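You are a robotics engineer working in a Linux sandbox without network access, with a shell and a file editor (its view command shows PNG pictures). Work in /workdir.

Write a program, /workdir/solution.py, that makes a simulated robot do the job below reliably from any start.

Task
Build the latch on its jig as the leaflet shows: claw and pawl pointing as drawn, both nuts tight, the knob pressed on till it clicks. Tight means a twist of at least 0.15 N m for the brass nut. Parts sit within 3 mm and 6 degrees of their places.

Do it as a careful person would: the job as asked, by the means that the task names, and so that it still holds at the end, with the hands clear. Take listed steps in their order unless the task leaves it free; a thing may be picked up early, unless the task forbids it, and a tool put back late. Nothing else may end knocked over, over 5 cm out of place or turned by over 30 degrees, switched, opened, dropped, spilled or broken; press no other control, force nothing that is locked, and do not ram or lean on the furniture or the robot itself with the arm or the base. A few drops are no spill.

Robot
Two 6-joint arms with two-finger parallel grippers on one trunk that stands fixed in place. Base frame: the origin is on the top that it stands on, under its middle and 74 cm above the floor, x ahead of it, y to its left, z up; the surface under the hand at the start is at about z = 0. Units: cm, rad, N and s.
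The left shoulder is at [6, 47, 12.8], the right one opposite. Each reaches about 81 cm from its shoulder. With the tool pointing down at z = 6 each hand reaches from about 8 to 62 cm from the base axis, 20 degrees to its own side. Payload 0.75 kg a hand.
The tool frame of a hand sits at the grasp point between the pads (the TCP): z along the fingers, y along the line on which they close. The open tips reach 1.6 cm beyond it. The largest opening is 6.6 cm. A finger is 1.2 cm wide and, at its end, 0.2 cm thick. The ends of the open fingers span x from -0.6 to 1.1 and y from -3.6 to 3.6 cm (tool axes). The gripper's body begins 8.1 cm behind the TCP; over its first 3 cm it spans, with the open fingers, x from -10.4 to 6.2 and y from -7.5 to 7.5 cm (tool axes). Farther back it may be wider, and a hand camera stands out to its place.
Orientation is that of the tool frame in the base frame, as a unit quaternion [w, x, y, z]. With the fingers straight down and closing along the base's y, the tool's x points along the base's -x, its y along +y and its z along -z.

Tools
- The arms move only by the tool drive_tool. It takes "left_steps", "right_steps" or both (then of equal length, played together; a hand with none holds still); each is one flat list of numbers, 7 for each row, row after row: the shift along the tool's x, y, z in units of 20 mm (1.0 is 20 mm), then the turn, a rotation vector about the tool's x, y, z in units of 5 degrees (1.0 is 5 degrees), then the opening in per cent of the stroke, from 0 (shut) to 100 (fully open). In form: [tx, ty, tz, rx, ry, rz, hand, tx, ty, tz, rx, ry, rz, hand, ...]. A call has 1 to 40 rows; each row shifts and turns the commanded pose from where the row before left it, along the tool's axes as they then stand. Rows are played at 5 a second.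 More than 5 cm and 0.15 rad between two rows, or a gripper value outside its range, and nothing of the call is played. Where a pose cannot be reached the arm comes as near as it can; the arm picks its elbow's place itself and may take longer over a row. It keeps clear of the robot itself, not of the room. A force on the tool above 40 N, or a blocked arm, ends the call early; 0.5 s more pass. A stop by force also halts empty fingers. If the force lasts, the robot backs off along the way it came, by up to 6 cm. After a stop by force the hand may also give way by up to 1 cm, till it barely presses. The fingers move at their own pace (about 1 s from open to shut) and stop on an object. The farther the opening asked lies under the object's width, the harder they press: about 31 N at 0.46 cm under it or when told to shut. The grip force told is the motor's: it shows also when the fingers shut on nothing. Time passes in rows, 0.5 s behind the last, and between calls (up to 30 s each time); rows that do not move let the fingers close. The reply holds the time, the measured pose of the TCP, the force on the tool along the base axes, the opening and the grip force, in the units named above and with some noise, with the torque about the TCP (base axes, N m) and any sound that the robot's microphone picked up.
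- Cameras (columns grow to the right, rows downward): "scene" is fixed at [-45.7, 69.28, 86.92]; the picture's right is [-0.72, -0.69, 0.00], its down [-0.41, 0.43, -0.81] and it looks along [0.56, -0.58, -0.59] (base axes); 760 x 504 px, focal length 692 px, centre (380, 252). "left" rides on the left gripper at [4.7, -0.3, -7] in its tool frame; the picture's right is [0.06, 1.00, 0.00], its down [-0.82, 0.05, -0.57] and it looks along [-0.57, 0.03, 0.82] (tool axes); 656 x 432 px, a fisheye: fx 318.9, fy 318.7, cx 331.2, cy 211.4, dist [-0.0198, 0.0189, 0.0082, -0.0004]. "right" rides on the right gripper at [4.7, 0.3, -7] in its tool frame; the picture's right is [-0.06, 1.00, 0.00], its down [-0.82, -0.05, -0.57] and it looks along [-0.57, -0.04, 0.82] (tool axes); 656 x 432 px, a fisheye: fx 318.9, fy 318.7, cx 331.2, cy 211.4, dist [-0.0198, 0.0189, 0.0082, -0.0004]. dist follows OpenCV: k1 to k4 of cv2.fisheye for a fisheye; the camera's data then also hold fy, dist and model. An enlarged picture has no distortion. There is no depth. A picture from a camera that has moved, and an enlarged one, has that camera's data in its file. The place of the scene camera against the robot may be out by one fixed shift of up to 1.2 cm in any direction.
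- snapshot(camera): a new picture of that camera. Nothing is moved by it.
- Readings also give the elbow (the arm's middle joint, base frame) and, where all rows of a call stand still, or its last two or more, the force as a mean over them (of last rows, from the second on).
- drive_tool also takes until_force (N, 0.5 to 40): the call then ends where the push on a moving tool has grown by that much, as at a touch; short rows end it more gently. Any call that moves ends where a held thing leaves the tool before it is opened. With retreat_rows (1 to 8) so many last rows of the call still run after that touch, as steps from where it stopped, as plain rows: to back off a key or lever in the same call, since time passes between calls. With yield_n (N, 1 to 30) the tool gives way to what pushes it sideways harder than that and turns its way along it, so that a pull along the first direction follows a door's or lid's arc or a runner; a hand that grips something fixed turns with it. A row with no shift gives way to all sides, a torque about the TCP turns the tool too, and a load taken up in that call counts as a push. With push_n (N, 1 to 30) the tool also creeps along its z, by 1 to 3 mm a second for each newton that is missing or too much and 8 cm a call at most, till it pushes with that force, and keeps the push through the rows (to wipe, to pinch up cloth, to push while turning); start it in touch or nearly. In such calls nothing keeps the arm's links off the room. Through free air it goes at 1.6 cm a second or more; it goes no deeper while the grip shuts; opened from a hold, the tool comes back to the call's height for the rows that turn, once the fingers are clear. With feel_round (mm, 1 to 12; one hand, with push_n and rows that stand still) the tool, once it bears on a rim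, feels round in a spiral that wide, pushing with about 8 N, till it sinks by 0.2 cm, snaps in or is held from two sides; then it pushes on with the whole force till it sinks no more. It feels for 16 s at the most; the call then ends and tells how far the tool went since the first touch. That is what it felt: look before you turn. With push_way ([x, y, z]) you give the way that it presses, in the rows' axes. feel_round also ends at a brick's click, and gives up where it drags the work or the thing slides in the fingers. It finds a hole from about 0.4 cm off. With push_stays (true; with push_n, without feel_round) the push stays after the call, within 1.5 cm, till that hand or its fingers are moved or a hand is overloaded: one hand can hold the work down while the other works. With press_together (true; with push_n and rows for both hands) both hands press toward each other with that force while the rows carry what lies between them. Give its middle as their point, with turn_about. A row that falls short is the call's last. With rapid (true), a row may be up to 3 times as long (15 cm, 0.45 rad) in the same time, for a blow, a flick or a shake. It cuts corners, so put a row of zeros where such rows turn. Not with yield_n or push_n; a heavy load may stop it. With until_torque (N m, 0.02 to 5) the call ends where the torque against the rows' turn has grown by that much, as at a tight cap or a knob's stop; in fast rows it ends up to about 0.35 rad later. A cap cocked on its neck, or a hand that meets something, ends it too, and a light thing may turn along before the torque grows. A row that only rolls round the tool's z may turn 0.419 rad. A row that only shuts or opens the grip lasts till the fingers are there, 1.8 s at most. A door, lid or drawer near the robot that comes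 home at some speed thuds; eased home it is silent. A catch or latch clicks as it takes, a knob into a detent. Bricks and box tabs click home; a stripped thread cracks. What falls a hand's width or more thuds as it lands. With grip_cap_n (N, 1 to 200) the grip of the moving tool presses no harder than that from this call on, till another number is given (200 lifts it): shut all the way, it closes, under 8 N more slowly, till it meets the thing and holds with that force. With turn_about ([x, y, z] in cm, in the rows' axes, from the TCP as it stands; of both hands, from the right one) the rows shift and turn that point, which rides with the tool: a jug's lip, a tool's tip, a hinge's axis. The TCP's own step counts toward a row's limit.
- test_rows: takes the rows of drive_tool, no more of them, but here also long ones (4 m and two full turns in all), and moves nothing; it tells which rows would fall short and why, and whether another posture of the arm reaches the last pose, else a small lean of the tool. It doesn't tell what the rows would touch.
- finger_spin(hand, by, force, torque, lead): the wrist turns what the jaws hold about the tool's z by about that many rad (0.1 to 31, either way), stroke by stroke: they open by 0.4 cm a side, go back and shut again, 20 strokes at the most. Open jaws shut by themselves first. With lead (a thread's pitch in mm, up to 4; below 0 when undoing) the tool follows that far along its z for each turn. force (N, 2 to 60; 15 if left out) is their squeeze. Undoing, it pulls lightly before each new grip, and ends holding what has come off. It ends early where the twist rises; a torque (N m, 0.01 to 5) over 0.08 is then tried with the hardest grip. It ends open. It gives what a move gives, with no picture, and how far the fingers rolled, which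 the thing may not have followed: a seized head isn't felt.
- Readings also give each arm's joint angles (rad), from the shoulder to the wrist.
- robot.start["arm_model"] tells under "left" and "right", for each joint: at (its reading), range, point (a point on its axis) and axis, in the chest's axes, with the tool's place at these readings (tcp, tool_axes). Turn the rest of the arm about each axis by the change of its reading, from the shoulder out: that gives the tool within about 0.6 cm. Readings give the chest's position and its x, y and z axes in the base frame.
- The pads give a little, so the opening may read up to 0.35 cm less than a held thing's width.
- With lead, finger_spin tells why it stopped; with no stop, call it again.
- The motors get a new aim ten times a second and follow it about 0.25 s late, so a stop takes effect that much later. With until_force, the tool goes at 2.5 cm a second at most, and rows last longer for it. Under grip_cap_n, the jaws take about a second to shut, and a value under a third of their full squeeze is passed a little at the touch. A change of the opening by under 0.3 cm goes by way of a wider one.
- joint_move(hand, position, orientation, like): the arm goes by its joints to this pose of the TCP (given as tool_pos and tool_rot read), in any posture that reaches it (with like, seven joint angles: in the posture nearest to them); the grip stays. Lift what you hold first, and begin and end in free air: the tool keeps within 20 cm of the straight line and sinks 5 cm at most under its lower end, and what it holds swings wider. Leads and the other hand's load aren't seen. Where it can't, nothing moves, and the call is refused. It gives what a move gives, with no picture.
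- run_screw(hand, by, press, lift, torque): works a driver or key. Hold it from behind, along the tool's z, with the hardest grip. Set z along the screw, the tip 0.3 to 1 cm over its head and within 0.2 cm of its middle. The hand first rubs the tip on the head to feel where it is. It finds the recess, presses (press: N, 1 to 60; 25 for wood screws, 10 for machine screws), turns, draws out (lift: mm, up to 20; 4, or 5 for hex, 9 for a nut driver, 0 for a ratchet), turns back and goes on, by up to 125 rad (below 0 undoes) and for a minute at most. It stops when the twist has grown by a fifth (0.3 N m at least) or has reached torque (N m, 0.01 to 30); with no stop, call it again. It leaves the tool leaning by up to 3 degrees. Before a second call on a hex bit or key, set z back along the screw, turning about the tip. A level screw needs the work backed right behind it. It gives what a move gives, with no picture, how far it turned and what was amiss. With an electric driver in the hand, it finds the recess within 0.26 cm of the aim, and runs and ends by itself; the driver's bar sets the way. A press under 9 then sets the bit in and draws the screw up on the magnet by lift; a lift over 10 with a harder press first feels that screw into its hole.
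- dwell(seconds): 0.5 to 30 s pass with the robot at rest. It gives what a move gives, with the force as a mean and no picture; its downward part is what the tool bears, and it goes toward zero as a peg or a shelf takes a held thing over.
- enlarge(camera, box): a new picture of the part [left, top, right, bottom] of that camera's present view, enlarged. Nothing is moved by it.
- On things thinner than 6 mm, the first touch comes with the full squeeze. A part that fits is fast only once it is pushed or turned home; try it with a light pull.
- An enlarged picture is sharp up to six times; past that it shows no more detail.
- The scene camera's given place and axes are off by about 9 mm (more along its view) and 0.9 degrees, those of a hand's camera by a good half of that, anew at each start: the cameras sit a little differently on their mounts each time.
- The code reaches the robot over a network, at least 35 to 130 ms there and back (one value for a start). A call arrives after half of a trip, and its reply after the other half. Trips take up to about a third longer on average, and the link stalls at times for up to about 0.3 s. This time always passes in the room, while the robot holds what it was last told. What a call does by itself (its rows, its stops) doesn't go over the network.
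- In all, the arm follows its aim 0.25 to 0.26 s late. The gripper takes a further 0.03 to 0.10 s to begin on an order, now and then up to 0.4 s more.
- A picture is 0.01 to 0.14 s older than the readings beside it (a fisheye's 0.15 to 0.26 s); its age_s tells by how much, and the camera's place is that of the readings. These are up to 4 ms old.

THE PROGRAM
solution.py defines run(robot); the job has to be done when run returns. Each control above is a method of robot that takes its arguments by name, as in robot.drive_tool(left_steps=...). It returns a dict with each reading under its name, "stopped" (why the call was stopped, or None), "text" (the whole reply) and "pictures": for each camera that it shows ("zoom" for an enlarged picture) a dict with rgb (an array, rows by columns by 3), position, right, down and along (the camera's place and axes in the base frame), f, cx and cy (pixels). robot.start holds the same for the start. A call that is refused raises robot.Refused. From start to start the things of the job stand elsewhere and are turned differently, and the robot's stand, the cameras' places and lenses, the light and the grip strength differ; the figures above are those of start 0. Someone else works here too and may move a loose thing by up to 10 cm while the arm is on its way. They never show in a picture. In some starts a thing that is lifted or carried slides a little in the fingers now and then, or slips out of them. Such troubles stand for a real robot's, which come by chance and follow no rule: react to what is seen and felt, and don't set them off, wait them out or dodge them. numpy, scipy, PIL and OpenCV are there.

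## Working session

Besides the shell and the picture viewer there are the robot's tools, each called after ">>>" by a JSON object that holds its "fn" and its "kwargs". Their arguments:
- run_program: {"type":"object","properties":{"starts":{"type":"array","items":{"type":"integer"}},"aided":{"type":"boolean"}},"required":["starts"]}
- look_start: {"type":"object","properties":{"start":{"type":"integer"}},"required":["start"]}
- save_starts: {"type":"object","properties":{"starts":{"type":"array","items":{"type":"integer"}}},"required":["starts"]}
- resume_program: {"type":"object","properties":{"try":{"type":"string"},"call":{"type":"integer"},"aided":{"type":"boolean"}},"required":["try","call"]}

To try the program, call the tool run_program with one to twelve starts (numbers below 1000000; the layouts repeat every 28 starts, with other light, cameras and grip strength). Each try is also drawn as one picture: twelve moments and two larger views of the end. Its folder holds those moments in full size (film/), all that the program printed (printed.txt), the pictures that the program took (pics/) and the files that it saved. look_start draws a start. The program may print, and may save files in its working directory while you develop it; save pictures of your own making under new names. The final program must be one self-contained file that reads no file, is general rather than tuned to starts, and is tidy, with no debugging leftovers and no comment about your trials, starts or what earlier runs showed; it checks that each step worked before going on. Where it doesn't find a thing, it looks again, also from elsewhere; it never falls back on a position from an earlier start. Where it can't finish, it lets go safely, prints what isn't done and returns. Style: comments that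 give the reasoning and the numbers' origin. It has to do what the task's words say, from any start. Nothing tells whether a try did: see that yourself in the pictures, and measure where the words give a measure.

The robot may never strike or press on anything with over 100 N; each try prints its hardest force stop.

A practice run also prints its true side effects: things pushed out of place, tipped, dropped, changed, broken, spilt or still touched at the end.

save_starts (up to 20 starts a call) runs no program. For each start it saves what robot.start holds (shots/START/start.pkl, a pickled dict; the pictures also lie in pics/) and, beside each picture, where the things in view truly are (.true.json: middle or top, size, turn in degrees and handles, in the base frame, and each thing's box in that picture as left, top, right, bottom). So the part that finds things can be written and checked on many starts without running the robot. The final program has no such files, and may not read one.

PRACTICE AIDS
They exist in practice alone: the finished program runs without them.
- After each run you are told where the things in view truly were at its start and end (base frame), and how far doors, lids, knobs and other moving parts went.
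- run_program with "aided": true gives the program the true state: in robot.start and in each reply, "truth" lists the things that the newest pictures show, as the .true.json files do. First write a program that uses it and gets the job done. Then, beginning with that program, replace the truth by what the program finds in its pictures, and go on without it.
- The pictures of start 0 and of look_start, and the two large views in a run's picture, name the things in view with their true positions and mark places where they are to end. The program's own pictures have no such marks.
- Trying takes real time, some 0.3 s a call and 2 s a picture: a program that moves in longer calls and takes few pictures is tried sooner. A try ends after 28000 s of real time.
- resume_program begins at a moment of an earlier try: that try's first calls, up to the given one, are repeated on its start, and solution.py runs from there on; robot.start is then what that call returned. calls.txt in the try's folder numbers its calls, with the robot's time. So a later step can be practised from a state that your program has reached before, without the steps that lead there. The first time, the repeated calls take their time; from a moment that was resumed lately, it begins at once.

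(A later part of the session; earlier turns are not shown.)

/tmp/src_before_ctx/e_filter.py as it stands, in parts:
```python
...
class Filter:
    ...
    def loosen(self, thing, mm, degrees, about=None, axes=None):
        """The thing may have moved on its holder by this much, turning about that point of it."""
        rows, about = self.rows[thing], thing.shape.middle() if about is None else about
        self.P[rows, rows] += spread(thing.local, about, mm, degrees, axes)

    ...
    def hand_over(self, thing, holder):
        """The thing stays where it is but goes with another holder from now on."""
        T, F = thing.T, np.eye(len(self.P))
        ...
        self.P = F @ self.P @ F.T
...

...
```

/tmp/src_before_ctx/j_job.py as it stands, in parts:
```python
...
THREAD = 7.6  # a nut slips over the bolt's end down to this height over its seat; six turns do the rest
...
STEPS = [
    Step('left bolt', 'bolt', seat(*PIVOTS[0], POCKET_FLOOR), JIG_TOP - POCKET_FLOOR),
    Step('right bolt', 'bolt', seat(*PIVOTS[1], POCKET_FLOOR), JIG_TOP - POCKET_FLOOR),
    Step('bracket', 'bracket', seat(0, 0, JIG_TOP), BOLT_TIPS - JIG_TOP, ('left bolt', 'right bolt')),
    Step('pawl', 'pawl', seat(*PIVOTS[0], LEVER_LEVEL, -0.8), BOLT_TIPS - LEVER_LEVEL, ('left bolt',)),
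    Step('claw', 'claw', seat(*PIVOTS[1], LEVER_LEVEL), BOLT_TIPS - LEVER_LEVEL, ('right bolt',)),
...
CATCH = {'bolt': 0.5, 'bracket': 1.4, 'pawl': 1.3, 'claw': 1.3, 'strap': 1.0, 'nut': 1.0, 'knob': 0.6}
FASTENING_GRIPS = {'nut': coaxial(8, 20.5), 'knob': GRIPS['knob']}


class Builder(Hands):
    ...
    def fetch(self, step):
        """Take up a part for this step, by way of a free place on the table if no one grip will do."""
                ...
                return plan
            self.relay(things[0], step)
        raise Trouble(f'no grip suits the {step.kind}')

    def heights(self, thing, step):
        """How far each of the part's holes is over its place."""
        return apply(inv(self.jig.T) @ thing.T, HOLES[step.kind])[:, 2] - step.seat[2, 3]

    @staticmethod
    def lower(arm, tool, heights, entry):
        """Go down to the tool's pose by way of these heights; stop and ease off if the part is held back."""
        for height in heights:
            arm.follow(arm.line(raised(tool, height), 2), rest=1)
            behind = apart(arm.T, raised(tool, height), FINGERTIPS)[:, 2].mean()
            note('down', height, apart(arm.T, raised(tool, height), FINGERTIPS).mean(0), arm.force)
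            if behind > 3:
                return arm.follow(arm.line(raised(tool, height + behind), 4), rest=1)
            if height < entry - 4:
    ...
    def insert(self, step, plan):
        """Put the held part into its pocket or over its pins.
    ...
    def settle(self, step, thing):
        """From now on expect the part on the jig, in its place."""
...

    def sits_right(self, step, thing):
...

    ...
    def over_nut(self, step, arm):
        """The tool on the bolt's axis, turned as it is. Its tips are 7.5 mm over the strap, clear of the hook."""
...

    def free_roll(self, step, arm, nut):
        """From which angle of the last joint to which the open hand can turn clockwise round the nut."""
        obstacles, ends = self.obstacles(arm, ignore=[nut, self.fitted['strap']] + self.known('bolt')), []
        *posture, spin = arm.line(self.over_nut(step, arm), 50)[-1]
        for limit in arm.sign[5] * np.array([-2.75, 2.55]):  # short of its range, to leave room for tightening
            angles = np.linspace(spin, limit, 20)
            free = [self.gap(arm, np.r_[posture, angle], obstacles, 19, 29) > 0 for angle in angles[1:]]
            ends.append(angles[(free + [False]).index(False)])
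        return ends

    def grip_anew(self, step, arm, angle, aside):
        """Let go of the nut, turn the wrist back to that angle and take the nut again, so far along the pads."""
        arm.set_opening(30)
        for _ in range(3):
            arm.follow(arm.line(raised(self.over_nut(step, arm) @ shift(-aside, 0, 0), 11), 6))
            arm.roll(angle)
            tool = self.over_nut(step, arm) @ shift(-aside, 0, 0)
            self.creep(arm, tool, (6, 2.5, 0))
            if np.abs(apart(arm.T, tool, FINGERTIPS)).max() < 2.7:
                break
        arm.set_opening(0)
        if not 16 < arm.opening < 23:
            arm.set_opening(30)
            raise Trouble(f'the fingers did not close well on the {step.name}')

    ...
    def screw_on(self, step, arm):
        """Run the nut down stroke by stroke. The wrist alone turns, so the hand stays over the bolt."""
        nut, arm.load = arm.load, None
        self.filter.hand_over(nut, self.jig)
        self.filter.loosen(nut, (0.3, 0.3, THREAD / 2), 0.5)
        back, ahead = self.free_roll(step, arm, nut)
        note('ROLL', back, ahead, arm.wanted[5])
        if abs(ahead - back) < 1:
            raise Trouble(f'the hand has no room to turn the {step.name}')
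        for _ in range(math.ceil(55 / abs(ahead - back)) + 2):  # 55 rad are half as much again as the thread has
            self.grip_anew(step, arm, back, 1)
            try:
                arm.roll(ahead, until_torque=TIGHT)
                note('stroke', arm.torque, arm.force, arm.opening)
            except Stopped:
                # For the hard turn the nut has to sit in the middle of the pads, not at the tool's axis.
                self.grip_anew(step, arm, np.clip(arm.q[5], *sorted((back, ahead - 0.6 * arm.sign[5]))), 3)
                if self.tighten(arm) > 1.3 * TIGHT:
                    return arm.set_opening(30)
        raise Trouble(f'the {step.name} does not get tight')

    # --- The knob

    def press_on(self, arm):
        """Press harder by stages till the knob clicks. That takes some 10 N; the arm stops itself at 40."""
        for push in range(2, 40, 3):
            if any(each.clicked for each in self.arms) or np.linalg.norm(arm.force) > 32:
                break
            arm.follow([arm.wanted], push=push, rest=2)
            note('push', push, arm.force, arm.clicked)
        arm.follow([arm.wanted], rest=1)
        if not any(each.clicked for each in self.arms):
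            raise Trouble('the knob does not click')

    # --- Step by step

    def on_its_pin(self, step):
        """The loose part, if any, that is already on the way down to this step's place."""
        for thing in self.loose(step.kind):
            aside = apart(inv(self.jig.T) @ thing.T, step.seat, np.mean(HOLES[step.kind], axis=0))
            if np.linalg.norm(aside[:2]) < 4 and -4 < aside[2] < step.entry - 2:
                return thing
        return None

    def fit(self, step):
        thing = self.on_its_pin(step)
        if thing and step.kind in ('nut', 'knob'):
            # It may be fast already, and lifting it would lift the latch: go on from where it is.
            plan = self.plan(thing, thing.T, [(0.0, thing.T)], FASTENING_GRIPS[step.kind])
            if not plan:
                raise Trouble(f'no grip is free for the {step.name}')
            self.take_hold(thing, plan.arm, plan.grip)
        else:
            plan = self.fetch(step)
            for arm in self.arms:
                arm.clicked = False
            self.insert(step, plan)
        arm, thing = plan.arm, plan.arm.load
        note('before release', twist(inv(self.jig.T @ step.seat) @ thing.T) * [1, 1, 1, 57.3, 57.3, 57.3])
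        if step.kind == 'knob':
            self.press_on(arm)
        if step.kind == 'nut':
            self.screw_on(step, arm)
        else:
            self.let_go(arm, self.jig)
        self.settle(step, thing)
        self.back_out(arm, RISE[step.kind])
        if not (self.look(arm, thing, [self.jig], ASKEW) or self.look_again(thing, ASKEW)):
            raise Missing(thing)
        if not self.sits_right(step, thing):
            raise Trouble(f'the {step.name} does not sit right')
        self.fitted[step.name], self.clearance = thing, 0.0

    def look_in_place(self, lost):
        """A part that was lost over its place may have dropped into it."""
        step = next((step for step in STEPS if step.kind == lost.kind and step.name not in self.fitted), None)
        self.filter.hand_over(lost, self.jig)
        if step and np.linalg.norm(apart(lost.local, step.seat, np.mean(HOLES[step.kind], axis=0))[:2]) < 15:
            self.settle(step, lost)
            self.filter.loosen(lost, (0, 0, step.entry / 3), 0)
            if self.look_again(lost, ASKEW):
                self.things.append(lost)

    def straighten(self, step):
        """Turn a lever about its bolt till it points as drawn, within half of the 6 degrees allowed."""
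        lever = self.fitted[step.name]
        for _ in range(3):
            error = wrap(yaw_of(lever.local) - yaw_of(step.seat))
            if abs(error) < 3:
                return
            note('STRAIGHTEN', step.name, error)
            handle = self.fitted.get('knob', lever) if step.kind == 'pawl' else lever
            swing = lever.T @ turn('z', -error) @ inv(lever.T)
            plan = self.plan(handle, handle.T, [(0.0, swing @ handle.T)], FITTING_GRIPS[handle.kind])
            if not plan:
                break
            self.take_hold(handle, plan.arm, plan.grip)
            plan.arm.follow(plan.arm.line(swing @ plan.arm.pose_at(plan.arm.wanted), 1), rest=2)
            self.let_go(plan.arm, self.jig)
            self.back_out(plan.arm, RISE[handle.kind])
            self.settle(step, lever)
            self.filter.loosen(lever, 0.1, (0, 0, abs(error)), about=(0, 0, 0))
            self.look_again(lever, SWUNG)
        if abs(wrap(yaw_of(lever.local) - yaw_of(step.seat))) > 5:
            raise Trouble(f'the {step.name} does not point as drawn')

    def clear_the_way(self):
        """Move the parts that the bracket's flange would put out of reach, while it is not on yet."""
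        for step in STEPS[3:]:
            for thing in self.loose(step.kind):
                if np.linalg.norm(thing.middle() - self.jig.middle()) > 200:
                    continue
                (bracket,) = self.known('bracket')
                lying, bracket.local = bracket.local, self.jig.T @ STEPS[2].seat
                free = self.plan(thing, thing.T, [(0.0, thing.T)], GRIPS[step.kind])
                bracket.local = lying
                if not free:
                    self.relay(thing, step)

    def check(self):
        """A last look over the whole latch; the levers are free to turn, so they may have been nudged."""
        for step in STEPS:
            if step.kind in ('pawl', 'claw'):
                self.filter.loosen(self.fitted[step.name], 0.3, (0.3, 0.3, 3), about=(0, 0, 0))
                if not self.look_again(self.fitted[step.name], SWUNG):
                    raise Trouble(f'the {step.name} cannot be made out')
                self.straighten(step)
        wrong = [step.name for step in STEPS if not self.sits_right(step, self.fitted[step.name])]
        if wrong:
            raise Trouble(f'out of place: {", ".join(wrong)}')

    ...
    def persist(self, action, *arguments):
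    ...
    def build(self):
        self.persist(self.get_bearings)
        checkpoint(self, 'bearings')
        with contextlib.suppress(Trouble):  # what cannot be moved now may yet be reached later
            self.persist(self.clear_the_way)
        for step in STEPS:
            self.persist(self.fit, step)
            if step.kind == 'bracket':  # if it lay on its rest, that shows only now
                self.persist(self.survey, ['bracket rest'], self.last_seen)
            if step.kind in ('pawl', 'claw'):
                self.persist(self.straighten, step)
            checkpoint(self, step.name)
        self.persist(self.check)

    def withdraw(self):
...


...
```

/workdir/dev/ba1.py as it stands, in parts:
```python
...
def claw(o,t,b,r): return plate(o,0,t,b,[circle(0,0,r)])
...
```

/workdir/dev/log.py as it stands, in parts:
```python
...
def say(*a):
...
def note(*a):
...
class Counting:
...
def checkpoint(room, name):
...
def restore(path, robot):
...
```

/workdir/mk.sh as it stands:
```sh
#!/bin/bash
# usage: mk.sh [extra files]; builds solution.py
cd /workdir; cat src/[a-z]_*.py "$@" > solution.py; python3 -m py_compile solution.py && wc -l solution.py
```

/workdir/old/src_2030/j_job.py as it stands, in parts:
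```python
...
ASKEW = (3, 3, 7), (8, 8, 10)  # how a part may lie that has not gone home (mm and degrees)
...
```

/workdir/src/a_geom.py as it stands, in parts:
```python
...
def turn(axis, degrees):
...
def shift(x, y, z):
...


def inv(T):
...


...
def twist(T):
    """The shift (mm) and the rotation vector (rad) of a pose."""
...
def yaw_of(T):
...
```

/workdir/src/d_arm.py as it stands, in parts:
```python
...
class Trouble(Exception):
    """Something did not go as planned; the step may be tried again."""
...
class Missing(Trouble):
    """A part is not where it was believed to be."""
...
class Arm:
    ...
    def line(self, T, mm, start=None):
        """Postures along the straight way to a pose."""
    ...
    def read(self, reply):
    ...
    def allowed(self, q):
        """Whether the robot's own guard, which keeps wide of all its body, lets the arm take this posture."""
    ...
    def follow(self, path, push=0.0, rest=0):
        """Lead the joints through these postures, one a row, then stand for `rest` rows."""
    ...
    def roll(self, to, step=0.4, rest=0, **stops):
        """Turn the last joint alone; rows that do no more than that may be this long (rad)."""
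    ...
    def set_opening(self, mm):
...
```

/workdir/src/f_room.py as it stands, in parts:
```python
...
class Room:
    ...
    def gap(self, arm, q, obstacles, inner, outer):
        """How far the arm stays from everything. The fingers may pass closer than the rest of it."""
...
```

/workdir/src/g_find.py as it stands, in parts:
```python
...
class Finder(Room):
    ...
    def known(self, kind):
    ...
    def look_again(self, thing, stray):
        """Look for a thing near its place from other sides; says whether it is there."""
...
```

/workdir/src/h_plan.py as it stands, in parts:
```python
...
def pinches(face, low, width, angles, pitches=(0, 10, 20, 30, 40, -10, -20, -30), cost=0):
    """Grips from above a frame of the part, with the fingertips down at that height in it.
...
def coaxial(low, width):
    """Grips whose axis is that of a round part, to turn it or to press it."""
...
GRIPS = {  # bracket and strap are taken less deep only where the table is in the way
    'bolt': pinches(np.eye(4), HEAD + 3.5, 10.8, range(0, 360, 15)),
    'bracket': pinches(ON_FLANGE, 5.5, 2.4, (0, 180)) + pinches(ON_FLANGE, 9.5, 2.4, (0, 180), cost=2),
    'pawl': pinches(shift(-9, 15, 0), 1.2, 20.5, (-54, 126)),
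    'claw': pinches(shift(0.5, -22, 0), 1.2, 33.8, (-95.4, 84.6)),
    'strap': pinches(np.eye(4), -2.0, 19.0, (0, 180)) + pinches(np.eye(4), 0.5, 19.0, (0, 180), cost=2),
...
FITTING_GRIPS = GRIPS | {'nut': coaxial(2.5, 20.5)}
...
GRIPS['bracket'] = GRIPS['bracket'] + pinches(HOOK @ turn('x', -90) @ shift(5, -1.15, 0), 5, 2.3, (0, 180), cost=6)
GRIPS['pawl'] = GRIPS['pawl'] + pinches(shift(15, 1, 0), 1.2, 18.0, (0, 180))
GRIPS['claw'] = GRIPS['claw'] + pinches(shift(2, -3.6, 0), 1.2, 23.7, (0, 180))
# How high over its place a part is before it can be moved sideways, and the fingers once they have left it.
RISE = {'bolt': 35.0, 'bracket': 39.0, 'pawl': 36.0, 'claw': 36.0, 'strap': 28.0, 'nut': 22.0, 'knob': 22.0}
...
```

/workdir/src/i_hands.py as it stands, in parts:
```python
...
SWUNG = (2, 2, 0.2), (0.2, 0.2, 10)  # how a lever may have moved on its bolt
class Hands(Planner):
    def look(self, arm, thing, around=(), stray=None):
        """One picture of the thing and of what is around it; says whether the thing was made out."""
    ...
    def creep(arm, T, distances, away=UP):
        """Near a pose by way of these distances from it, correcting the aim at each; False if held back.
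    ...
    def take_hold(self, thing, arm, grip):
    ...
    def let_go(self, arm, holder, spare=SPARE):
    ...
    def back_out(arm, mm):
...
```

```bash
cd /workdir && python3 - <<'E'
def sub(f, a, b, n=1):
    s = open(f).read(); assert s.count(a) == n, (f, a, s.count(a)); open(f, 'w').write(s.replace(a, b))
def between(f, a, b, new):
    s = open(f).read(); i = s.index(a); j = s.index(b, i); open(f, 'w').write(s[:i] + new + s[j:])
J='src/j_job.py'
sub('src/h_plan.py', """GRIPS['pawl'] = GRIPS['pawl'] + pinches(shift(15, 1, 0), 1.2, 18.0, (0, 180))
""", """GRIPS['pawl'] = GRIPS['pawl'] + pinches(shift(15, 1, 0), 1.2, 18.0, (0, 180))
""")
sub(J, """FASTENING_GRIPS = {'nut': coaxial(8, 20.5), 'knob': GRIPS['knob']}
""", """GRIPS_IN_PLACE = FITTING_GRIPS | {  # clear of the parts that have gone on since
    'nut': coaxial(8, 20.5), 'pawl': pinches(shift(-16, 25, 0), 1.2, 19.0, (-54, 126))}
LEVER_UNDER = {'left nut': STEPS[3], 'right nut': STEPS[4]}
""")
between(J, "    def free_roll(self, step, arm, nut):", "    def grip_anew(", '''    def free_roll(self, step, arm):
        """Leave the held nut to its bolt; returns from which angle to which the last joint can turn clockwise."""
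        nut, arm.load = arm.load, None
        self.filter.hand_over(nut, self.jig)
        self.filter.loosen(nut, (0.3, 0.3, THREAD / 2), 0.5)
        obstacles, ends = self.obstacles(arm, ignore=[nut, self.fitted['strap']] + self.known('bolt')), []
        *posture, spin = arm.line(self.over_nut(step, arm), 50)[-1]
        for limit in arm.sign[5] * np.array([-2.75, 2.55]):  # short of its range, to leave room for tightening
            angles = np.linspace(spin, limit, 20)
            free = [self.gap(arm, np.r_[posture, angle], obstacles, 19, 29) > 0 for angle in angles[1:]]
            ends.append(angles[(free + [False]).index(False)])
        note('ROLL', *ends, arm.wanted[5])
        if abs(ends[1] - ends[0]) < 1:
            raise Trouble(f'the hand has no room to turn the {step.name}')
        return ends

''')
between(J, "        nut, arm.load = arm.load, None\n        self.filter.hand_over(nut, self.jig)\n        self.filter.loosen(nut, (0.3, 0.3, THREAD / 2), 0.5)\n        back, ahead", "        for _ in range(math.ceil(55", "        back, ahead = self.free_roll(step, arm)\n")
sub(J, """    # --- The knob
""", '''    def slacken(self, step):
        """Undo a nut by a third of a turn, which frees the lever under it."""
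        arm = self.hold_in_place(self.fitted[step.name])
        back, ahead = self.free_roll(step, arm)
        self.grip_anew(step, arm, ahead, 3)
        with contextlib.suppress(Trouble):  # as in tightening
            arm.roll(np.clip(ahead - 2.1 * arm.sign[5], *sorted((back, ahead))), step=0.05)
        note('slackened', arm.torque, arm.force, arm.opening)
        arm.set_opening(30)
        self.back_out(arm, RISE['nut'])
        del self.fitted[step.name]

    def fasten(self, step):
        """Fit a nut. The lever under it may be dragged round as it runs down, and is clamped once it is tight."""
        lever = LEVER_UNDER[step.name]
        for limit in (3, 4, 5, 5):  # degrees; at 5 the knob is 3 mm from its place
            if step.name in self.fitted:
                self.persist(self.slacken, step)
                self.persist(self.straighten, lever)
            self.persist(self.fit, step)
            self.persist(self.look_at_lever, lever)
            note('LEVER', lever.name, self.swing(lever))
            if abs(self.swing(lever)) < limit:
                return
        raise Trouble(f'the {lever.name} does not stay as drawn')

    # --- The levers

    def swing(self, step):
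        """How far (degrees) a lever is turned from how it is drawn."""
        return yaw_of(inv(self.jig.T @ step.seat) @ self.fitted[step.name].T)

    def look_at_lever(self, step):
        self.filter.loosen(self.fitted[step.name], 0.3, (0.3, 0.3, 3), about=(0, 0, 0))
        if not self.look_again(self.fitted[step.name], SWUNG):
            raise Trouble(f'the {step.name} cannot be made out')

    def straighten(self, step):
        """Turn a lever about its bolt till it points as drawn, well within the 6 degrees allowed."""
        lever = self.fitted[step.name]
        for _ in range(3):
            if abs(self.swing(step)) < 2.5:
                return
            note('STRAIGHTEN', step.name, self.swing(step))
            arm = self.hold_in_place(lever)
            self.creep(arm, lever.T @ turn('z', -self.swing(step)) @ inv(lever.local), (0, 0))
            self.let_go(arm, self.jig)
            self.back_out(arm, RISE[step.kind])
            self.settle(step, lever)
            self.look_at_lever(step)

    # --- The knob
''')
between(J, "    def straighten(self, step):\n        \"\"\"Turn a lever about its bolt till it points as drawn, within half", "    def clear_the_way(", "")
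between(J, "    def check(self):", "    @staticmethod\n    def back_off", "")
between(J, "    def press_on(self, arm):", "    # --- Step by step", '''    def press_on(self, arm):
        """Press harder by stages till the knob has clicked, at some 10 N, and is home. The arm stops itself at 40."""
        for push in range(2, 40, 3):
            arm.follow([arm.wanted], push=push, rest=2)
            clicked = any(each.clicked for each in self.arms)
            note('push', push, arm.force, arm.clicked)
            if (clicked and arm.force[2] > 12) or np.linalg.norm(arm.force) > 32:
                break
        arm.follow([arm.wanted], rest=1)
        if not clicked:
            raise Trouble('the knob does not click')

''')
between(J, "    def fit(self, step):", "    def look_in_place(", '''    def hold_in_place(self, thing):
        """Take hold of a part on the jig without lifting it; returns the arm that does."""
        plan = self.plan(thing, thing.T, [(0.0, thing.T)], GRIPS_IN_PLACE[thing.kind])
        if not plan:
            raise Trouble(f'no grip is free for the {thing.kind} on the jig')
        self.take_hold(thing, plan.arm, plan.grip)
        return plan.arm

    def inspect(self, step, thing, arm):
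        """See that a part has gone home. One picture tells little of its height, so a doubt gets a second one."""
        if self.look(arm, thing, [self.jig], ASKEW) and self.sits_right(step, thing):
            return
        self.filter.loosen(thing, 2, 3)
        if not self.look_again(thing, ASKEW):
            raise Missing(thing)
        if not self.sits_right(step, thing):
            raise Trouble(f'the {step.name} does not sit right')

    def fit(self, step):
        started = step.kind in ('nut', 'knob') and self.on_its_pin(step)
        if started:  # it may be fast already, and lifting it would lift the latch: go on from where it is
            arm = self.hold_in_place(started)
        else:
            plan = self.fetch(step)
            for each in self.arms:
                each.clicked = False
            self.insert(step, plan)
            arm = plan.arm
        thing = arm.load
        note('before release', twist(inv(self.jig.T @ step.seat) @ thing.T) * [1, 1, 1, 57.3, 57.3, 57.3])
        if step.kind == 'knob':
            self.press_on(arm)
        if step.kind == 'nut':
            self.screw_on(step, arm)
        else:
            self.let_go(arm, self.jig)
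        self.settle(step, thing)
        self.back_out(arm, RISE[step.kind])
        self.inspect(step, thing, arm)
        self.fitted[step.name], self.clearance = thing, 0.0

''')
sub(J, """            self.persist(self.fit, step)
            if step.kind == 'bracket':""", """            if step.kind == 'nut':
                self.fasten(step)
            else:
                self.persist(self.fit, step)
            if step.kind == 'bracket':""")
sub(J, "        self.persist(self.check)\n", "")
E
cat > dev/r2.py <<'E'

def run(robot):
    import traceback
    r = Counting(robot)
    b = restore('/workdir/runs/032_start200/cp_left_nut.pkl', r)
    try:
        b.look_at_lever(STEPS[3]); say('swing', b.swing(STEPS[3]))
        b.fasten(STEPS[6]); checkpoint(b, 'left nut')
        b.fasten(STEPS[7]); checkpoint(b, 'right nut')
        b.persist(b.fit, STEPS[8])
        # exercise the claw's side as well
        b.slacken(STEPS[7]); claw = b.fitted['claw']
        arm = b.hold_in_place(claw); b.creep(arm, claw.T @ turn('z', 7) @ inv(claw.local), (0, 0)); b.let_go(arm, b.jig); b.back_out(arm, 36)
        b.look_at_lever(STEPS[4]); say('swing', b.swing(STEPS[4])); b.straighten(STEPS[4]); say('swing', b.swing(STEPS[4]))
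        b.fasten(STEPS[7])
        b.withdraw()
    except Exception as e:
        say(traceback.format_exc()); print(repr(e))
E
./mk.sh dev/log.py dev/r2.py; grep -n "FASTENING\|SWUNG" src/*.py | cut -c1-140
```

```text
2368 solution.py
src/i_hands.py:9:SWUNG = (2, 2, 0.2), (0.2, 0.2, 10)  # how a lever may have moved on its bolt
src/j_job.py:286:        if not self.look_again(self.fitted[step.name], SWUNG):
```

>>> {"fn": "resume_program", "kwargs": {"try": "032_start200", "call": 411, "aided": true}}

```text
start 200: the program ran to its end; ended at 1392 s after 366 calls; force stops 0; side effects: none; picture: runs/034_start200/film.png
truly, at the start (base frame, cm): latch bracket middle [35.3, 29.9, 2.3], turned 170.0 degrees; pivot bolt middle [35.7, -13.7, 1.8], turned -112.0 degrees; pivot bolt middle [36.8, 14.4, 1.8], turned 59.0 degrees; forked claw middle [47.7, -32.6, 0.4], turned 172.0 degrees; latch pawl middle [36.1, -41.4, 1.0], turned 138.0 degrees; cover strap middle [32.3, -30.8, 1.4], turned -67.0 degrees; brass nut middle [10.1, 9.7, 0.8], turned -78.0 degrees; brass nut middle [45.3, -17.6, 0.8], turned 67.0 degrees; release knob middle [43.5, 8.7, 1.3], turned 101.0 degrees; bracket rest middle [32.5, 30.1, 0.6], turned -108.0 degrees; strap rest middle [32.3, -30.8, 0.6], turned -67.0 degrees; leaflet middle [62.4, -2.0, 13.3], turned -90.0 degrees
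truly, at the end (base frame, cm): latch bracket middle [38.4, -1.9, 4.1], turned -89.0 degrees; pivot bolt middle [37.6, 1.1, 4.0], turned -154.0 degrees; pivot bolt middle [38.3, -5.7, 4.0], turned 146.0 degrees; forked claw middle [36.6, -5.6, 3.7], turned -89.0 degrees; latch pawl middle [38.9, 0.1, 4.3], turned -90.0 degrees; cover strap middle [37.9, -2.3, 4.3], turned 96.0 degrees; brass nut middle [37.6, 1.1, 5.3], turned 179.0 degrees; brass nut middle [38.3, -5.7, 5.3], turned 37.0 degrees; release knob middle [40.4, 2.9, 5.4], turned 101.0 degrees; strap rest middle [32.3, -30.9, 0.6], turned -67.0 degrees; bracket rest middle [32.5, 30.1, 0.6], turned -108.0 degrees
```

```bash
cd /workdir; ls; ls src dev; wc -l src/*; cat mk.sh; cat runs/034_start200/log.txt | tail -80
```

```text
__pycache__
dev
mk.sh
old
pics
runs
shots
solution.py
src
start0
view
dev:
a1.py
an1.py
an2.py
an3.py
an4.py
an5.py
an6.py
an7.py
an8.py
an9.py
ba.py
ba1.py
ba2.py
ba3.py
ba4.py
ba5.py
base0.py
cal_fit.pkl
drop.py
exp10.py
exp11.py
exp12.py
exp13.py
exp2.py
exp3.py
exp4.py
exp5.py
exp6.py
exp7.py
exp8.py
exp9.py
f1.py
f2.py
f3.py
full.py
k.txt
lf.py
log.py
m1.py
m2.py
m3.py
m4.py
mv.py
q1.py
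q2.py
q3.py
q4.py
q5.py
r1.py
r2.py
rect.py
sb.py
sb2.py
sb3.py
sb4.py
st.py
sum.py
sv.py
t1.py
t2.py
t3.py
t4.py
t5.py
t6.py
t7.py
t8.py
u.py
vis.py

src:
a_geom.py
b_shapes.py
c_view.py
d_arm.py
e_filter.py
f_room.py
g_find.py
h_plan.py
i_hands.py
j_job.py
   228 src/a_geom.py
   102 src/b_shapes.py
   282 src/c_view.py
   300 src/d_arm.py
   136 src/e_filter.py
   167 src/f_room.py
   250 src/g_find.py
   181 src/h_plan.py
   120 src/i_hands.py
   481 src/j_job.py
  2247 total
#!/bin/bash
# usage: mk.sh [extra files]; builds solution.py
cd /workdir; cat src/[a-z]_*.py "$@" > solution.py; python3 -m py_compile solution.py && wc -l solution.py
 1200   v28 l knob ok sup 0.78 shown 0.83 sur 1 [-0.22  0.42  0.2 ] [ 0.17 -0.08  0.01] post 0.77 | true [-2.2  2.5 -0.1] yaw -0 tilt 0
 1200 load knob 16.70 [-0.33  0.31 -0.2 ] [ 0.03 -0.18  0.  ]
 1200 heights [2.42]
 1200 before release [ 0.84  0.05  2.42  0.32  0.2  89.98]
 1206   ! call 674 drive_tool None | left joints allow a turn about the tool's z of: [5.061, -0.873] / heard: snap
 1206 push 2 [ 1.3  0.7 12.7] True
 1210   v29 l jig ok sup 0.82 shown 0.25 sur 0 [0.02 0.07 0.19] [ 0.06  0.02 -0.03] post 0.84 
 1210   v29 l knob ok sup 0.78 shown 1.00 sur 1 [-0.08  0.89  0.24] [ 0.18  0.1  -0.15] post 0.77 | true [-2.   2.3 -1. ] yaw 0 tilt 0
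 1210 INSPECT knob [ 0.61 -0.15] [0.34] 0.21 -0.00
 1230   v30 r nut ok sup 0.98 shown 0.95 sur 1 [-0.72  0.89  0.95] [-0.   -0.04  0.09] post 0.97 | true [-1.4  1.9 -1.4] yaw -0 tilt 0
 1230 refound 0.71
 1232 creep 28 [0.31 0.57 1.  ]
 1234 creep 20 [0.15 0.13 0.8 ]
 1234   v31 r nut ok sup 0.98 shown 0.96 sur 0 [ 0.18 -0.04  0.12] [0.03 0.01 0.24] post 0.97 | true [-1.5  1.9 -1.5] yaw -0 tilt 0
 1236 creep 13 [1.32 0.42 0.28]
 1237 creep 8 [ 0.66 -0.05  0.7 ]
 1238 creep 4 [-0.7   0.11  0.3 ]
 1241 grip nut 19.70 20.50 [ 0.27  0.35 -0.13 -0.    0.   -0.  ]
 1241 ROLL -2.75 2.55 2.44
 1245 creep 6 [ 1.13 -1.97 -1.71]
 1246 creep 2.50 [ 1.36 -0.78 -0.38]
 1247 creep 0 [ 1.15 -0.97 -0.18]
 1258 slackened [-0.16  0.06 -0.06] [ 9.1 12.2  4.7] 19.30
 1269   v32 r claw ok sup 0.92 shown 0.60 sur 0 [ 0.61 -0.2   0.16] [0.04 0.03 0.3 ] post 0.92 | true [-2.   2.6 -0.8] yaw 0 tilt 0
 1269 refound 0.62
 1272 creep 28 [-0.64  1.3   1.29]
 1273 creep 20 [0.3  0.33 0.79]
 1273   v33 r claw ok sup 0.91 shown 0.60 sur 1 [ 0.25 -0.01 -0.11] [ 0.03  0.06 -0.05] post 0.91 | true [-2.2  2.6 -0.8] yaw 0 tilt 0
 1275 creep 13 [-0.01 -0.35  0.28]
 1276 creep 8 [ 0.38 -0.   -0.51]
 1277 creep 4 [-0.42 -0.35  0.15]
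 1280 grip claw 33.00 33.80 [-1.11  0.05 -1.07 -0.    0.   -0.  ]
 1281 creep 0 [0.07 0.44 0.19]
 1282 creep 0 [0.07 0.35 0.19]
 1289   v34 r jig ok sup 0.83 shown 0.36 sur 1 [0.2  0.03 0.41] [-0.04 -0.04 -0.09] post 0.85 
 1289   v34 r claw ok sup 0.87 shown 0.58 sur 0 [-0.12  0.66 -0.3 ] [ 0.44 -0.25 -0.18] post 0.86 | true [-2.1  1.8 -0.8] yaw -0 tilt 0
 1289 swing 7.987758130393895
 1289 STRAIGHTEN claw 7.99
 1298   v35 r claw ok sup 0.96 shown 0.58 sur 0 [-0.38 -0.12 -0.19] [-0.18 -0.07  0.1 ] post 0.96 | true [-1.8  1.9 -0.7] yaw -0 tilt 0
 1298 refound 0.37
 1301 creep 28 [ 0.51 -0.31 -0.5 ]
 1302 creep 20 [0.54 0.04 0.17]
 1302   v36 r claw ok sup 0.93 shown 0.57 sur 2 [ 0.25  0.14 -0.53] [-0.03  0.04  0.04] post 0.91 | true [-2.   1.9 -0.5] yaw -0 tilt 0
 1304 creep 13 [-0.45 -0.49 -0.34]
 1305 creep 8 [-0.29  0.3   0.18]
 1306 creep 4 [-0.23  0.8   0.91]
 1309 grip claw 32.80 33.80 [ 1.67  0.53 -0.25 -0.    0.   -0.01]
 1310 creep 0 [-0.38 -1.22  0.26]
 1311 creep 0 [-0.35 -0.98  0.19]
 1318   v37 r jig ok sup 0.86 shown 0.38 sur 0 [-0.13 -0.04  0.14] [-0.06  0.06 -0.05] post 0.87 
 1318   v37 r claw ok sup 0.84 shown 0.58 sur 1 [-0.68 -0.49 -0.21] [-0.   -0.5   0.65] post 0.79 | true [-2.   2.4 -0.7] yaw 0 tilt 0
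 1318 swing 0.6506982070059135
 1333   v38 r nut ok sup 0.97 shown 0.95 sur 0 [-0.71 -0.62  0.13] [ 0.   -0.14  0.3 ] post 0.96 | true [-0.8  2.6 -1.5] yaw 0 tilt 0
 1333 refound 0.72
 1335 creep 28 [ 1.24  0.26 -1.68]
 1337 creep 20 [ 0.57 -0.16 -2.08]
 1337   v39 r nut ok sup 0.98 shown 0.96 sur 0 [-0.16  0.14 -0.06] [ 0.05 -0.08  0.31] post 0.98 | true [-0.7  2.5 -1.3] yaw 0 tilt 0
 1338 creep 13 [ 0.64 -0.08 -0.44]
 1340 creep 8 [ 0.04 -0.35  1.26]
 1341 creep 4 [0.16 0.11 1.36]
 1344 grip nut 20.50 20.50 [ 1.22  0.1   0.29 -0.    0.   -0.01]
 1344 before release [ 0.24 -1.3   0.51 -0.15 -0.11 91.45]
 1344 ROLL -2.75 2.55 0.86
 1350 creep 6 [-0.26  0.84  0.44]
 1351 creep 2.50 [-0.51  1.25  1.41]
 1352 creep 0 [-1.02  0.33 -0.58]
 1355   ! call 756 drive_tool stopped in row 8 (right hand): the torque grew by the amount asked; the commanded pose is now the measured one | right joints allow a turn about the tool's z of: [3.665, -2.269] / stopped in row 8 (right hand): the torque grew by the amount asked; the commanded pose is now the measured one
 1360 creep 6 [-0.43 -0.89  0.11]
 1361 creep 2.50 [-0.63 -0.75 -0.63]
 1362 creep 0 [-1.04 -1.05 -0.83]
 1365 tighten [-0.2   0.11  0.22] [0.5 0.7 6. ] -0.63 19.00
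 1366 tighten [-0.22  0.12  0.3 ] [5.1 5.4 9.7] -0.59 19.00
 1367 tighten [ 0.21 -0.05  0.34] [-2.  -3.5  1.3] -0.54 19.00
 1369 tighten [ 0.19 -0.05  0.4 ] [-4.3 -6.4  2.1] -0.49 19.10
 1372   v40 r jig ok sup 0.85 shown 0.39 sur 0 [-0.19  0.49  0.14] [ 0.05  0.04 -0.04] post 0.88 
 1372   v40 r nut ok sup 0.89 shown 0.96 sur 0 [-0.1  -0.63  0.17] [ 0.19 -0.05  0.23] post 0.89 | true [-2.   2.8 -0.7] yaw 0 tilt 0
 1372 INSPECT right nut [ 0.6  -0.01] [-0.17] 0.20 0.00
 1378   v41 r jig ok sup 0.85 shown 0.55 sur 2 [-0.13 -0.55 -0.64] [-0.19  0.05 -0.02] post 0.85 
 1378   v41 r claw ok sup 0.86 shown 0.61 sur 4 [ 0.76 -0.21 -0.41] [ 0.24 -0.14  0.58] post 0.86 | true [-1.7  2.8 -0.7] yaw -0 tilt 0
 1378 LEVER claw 1.13
```

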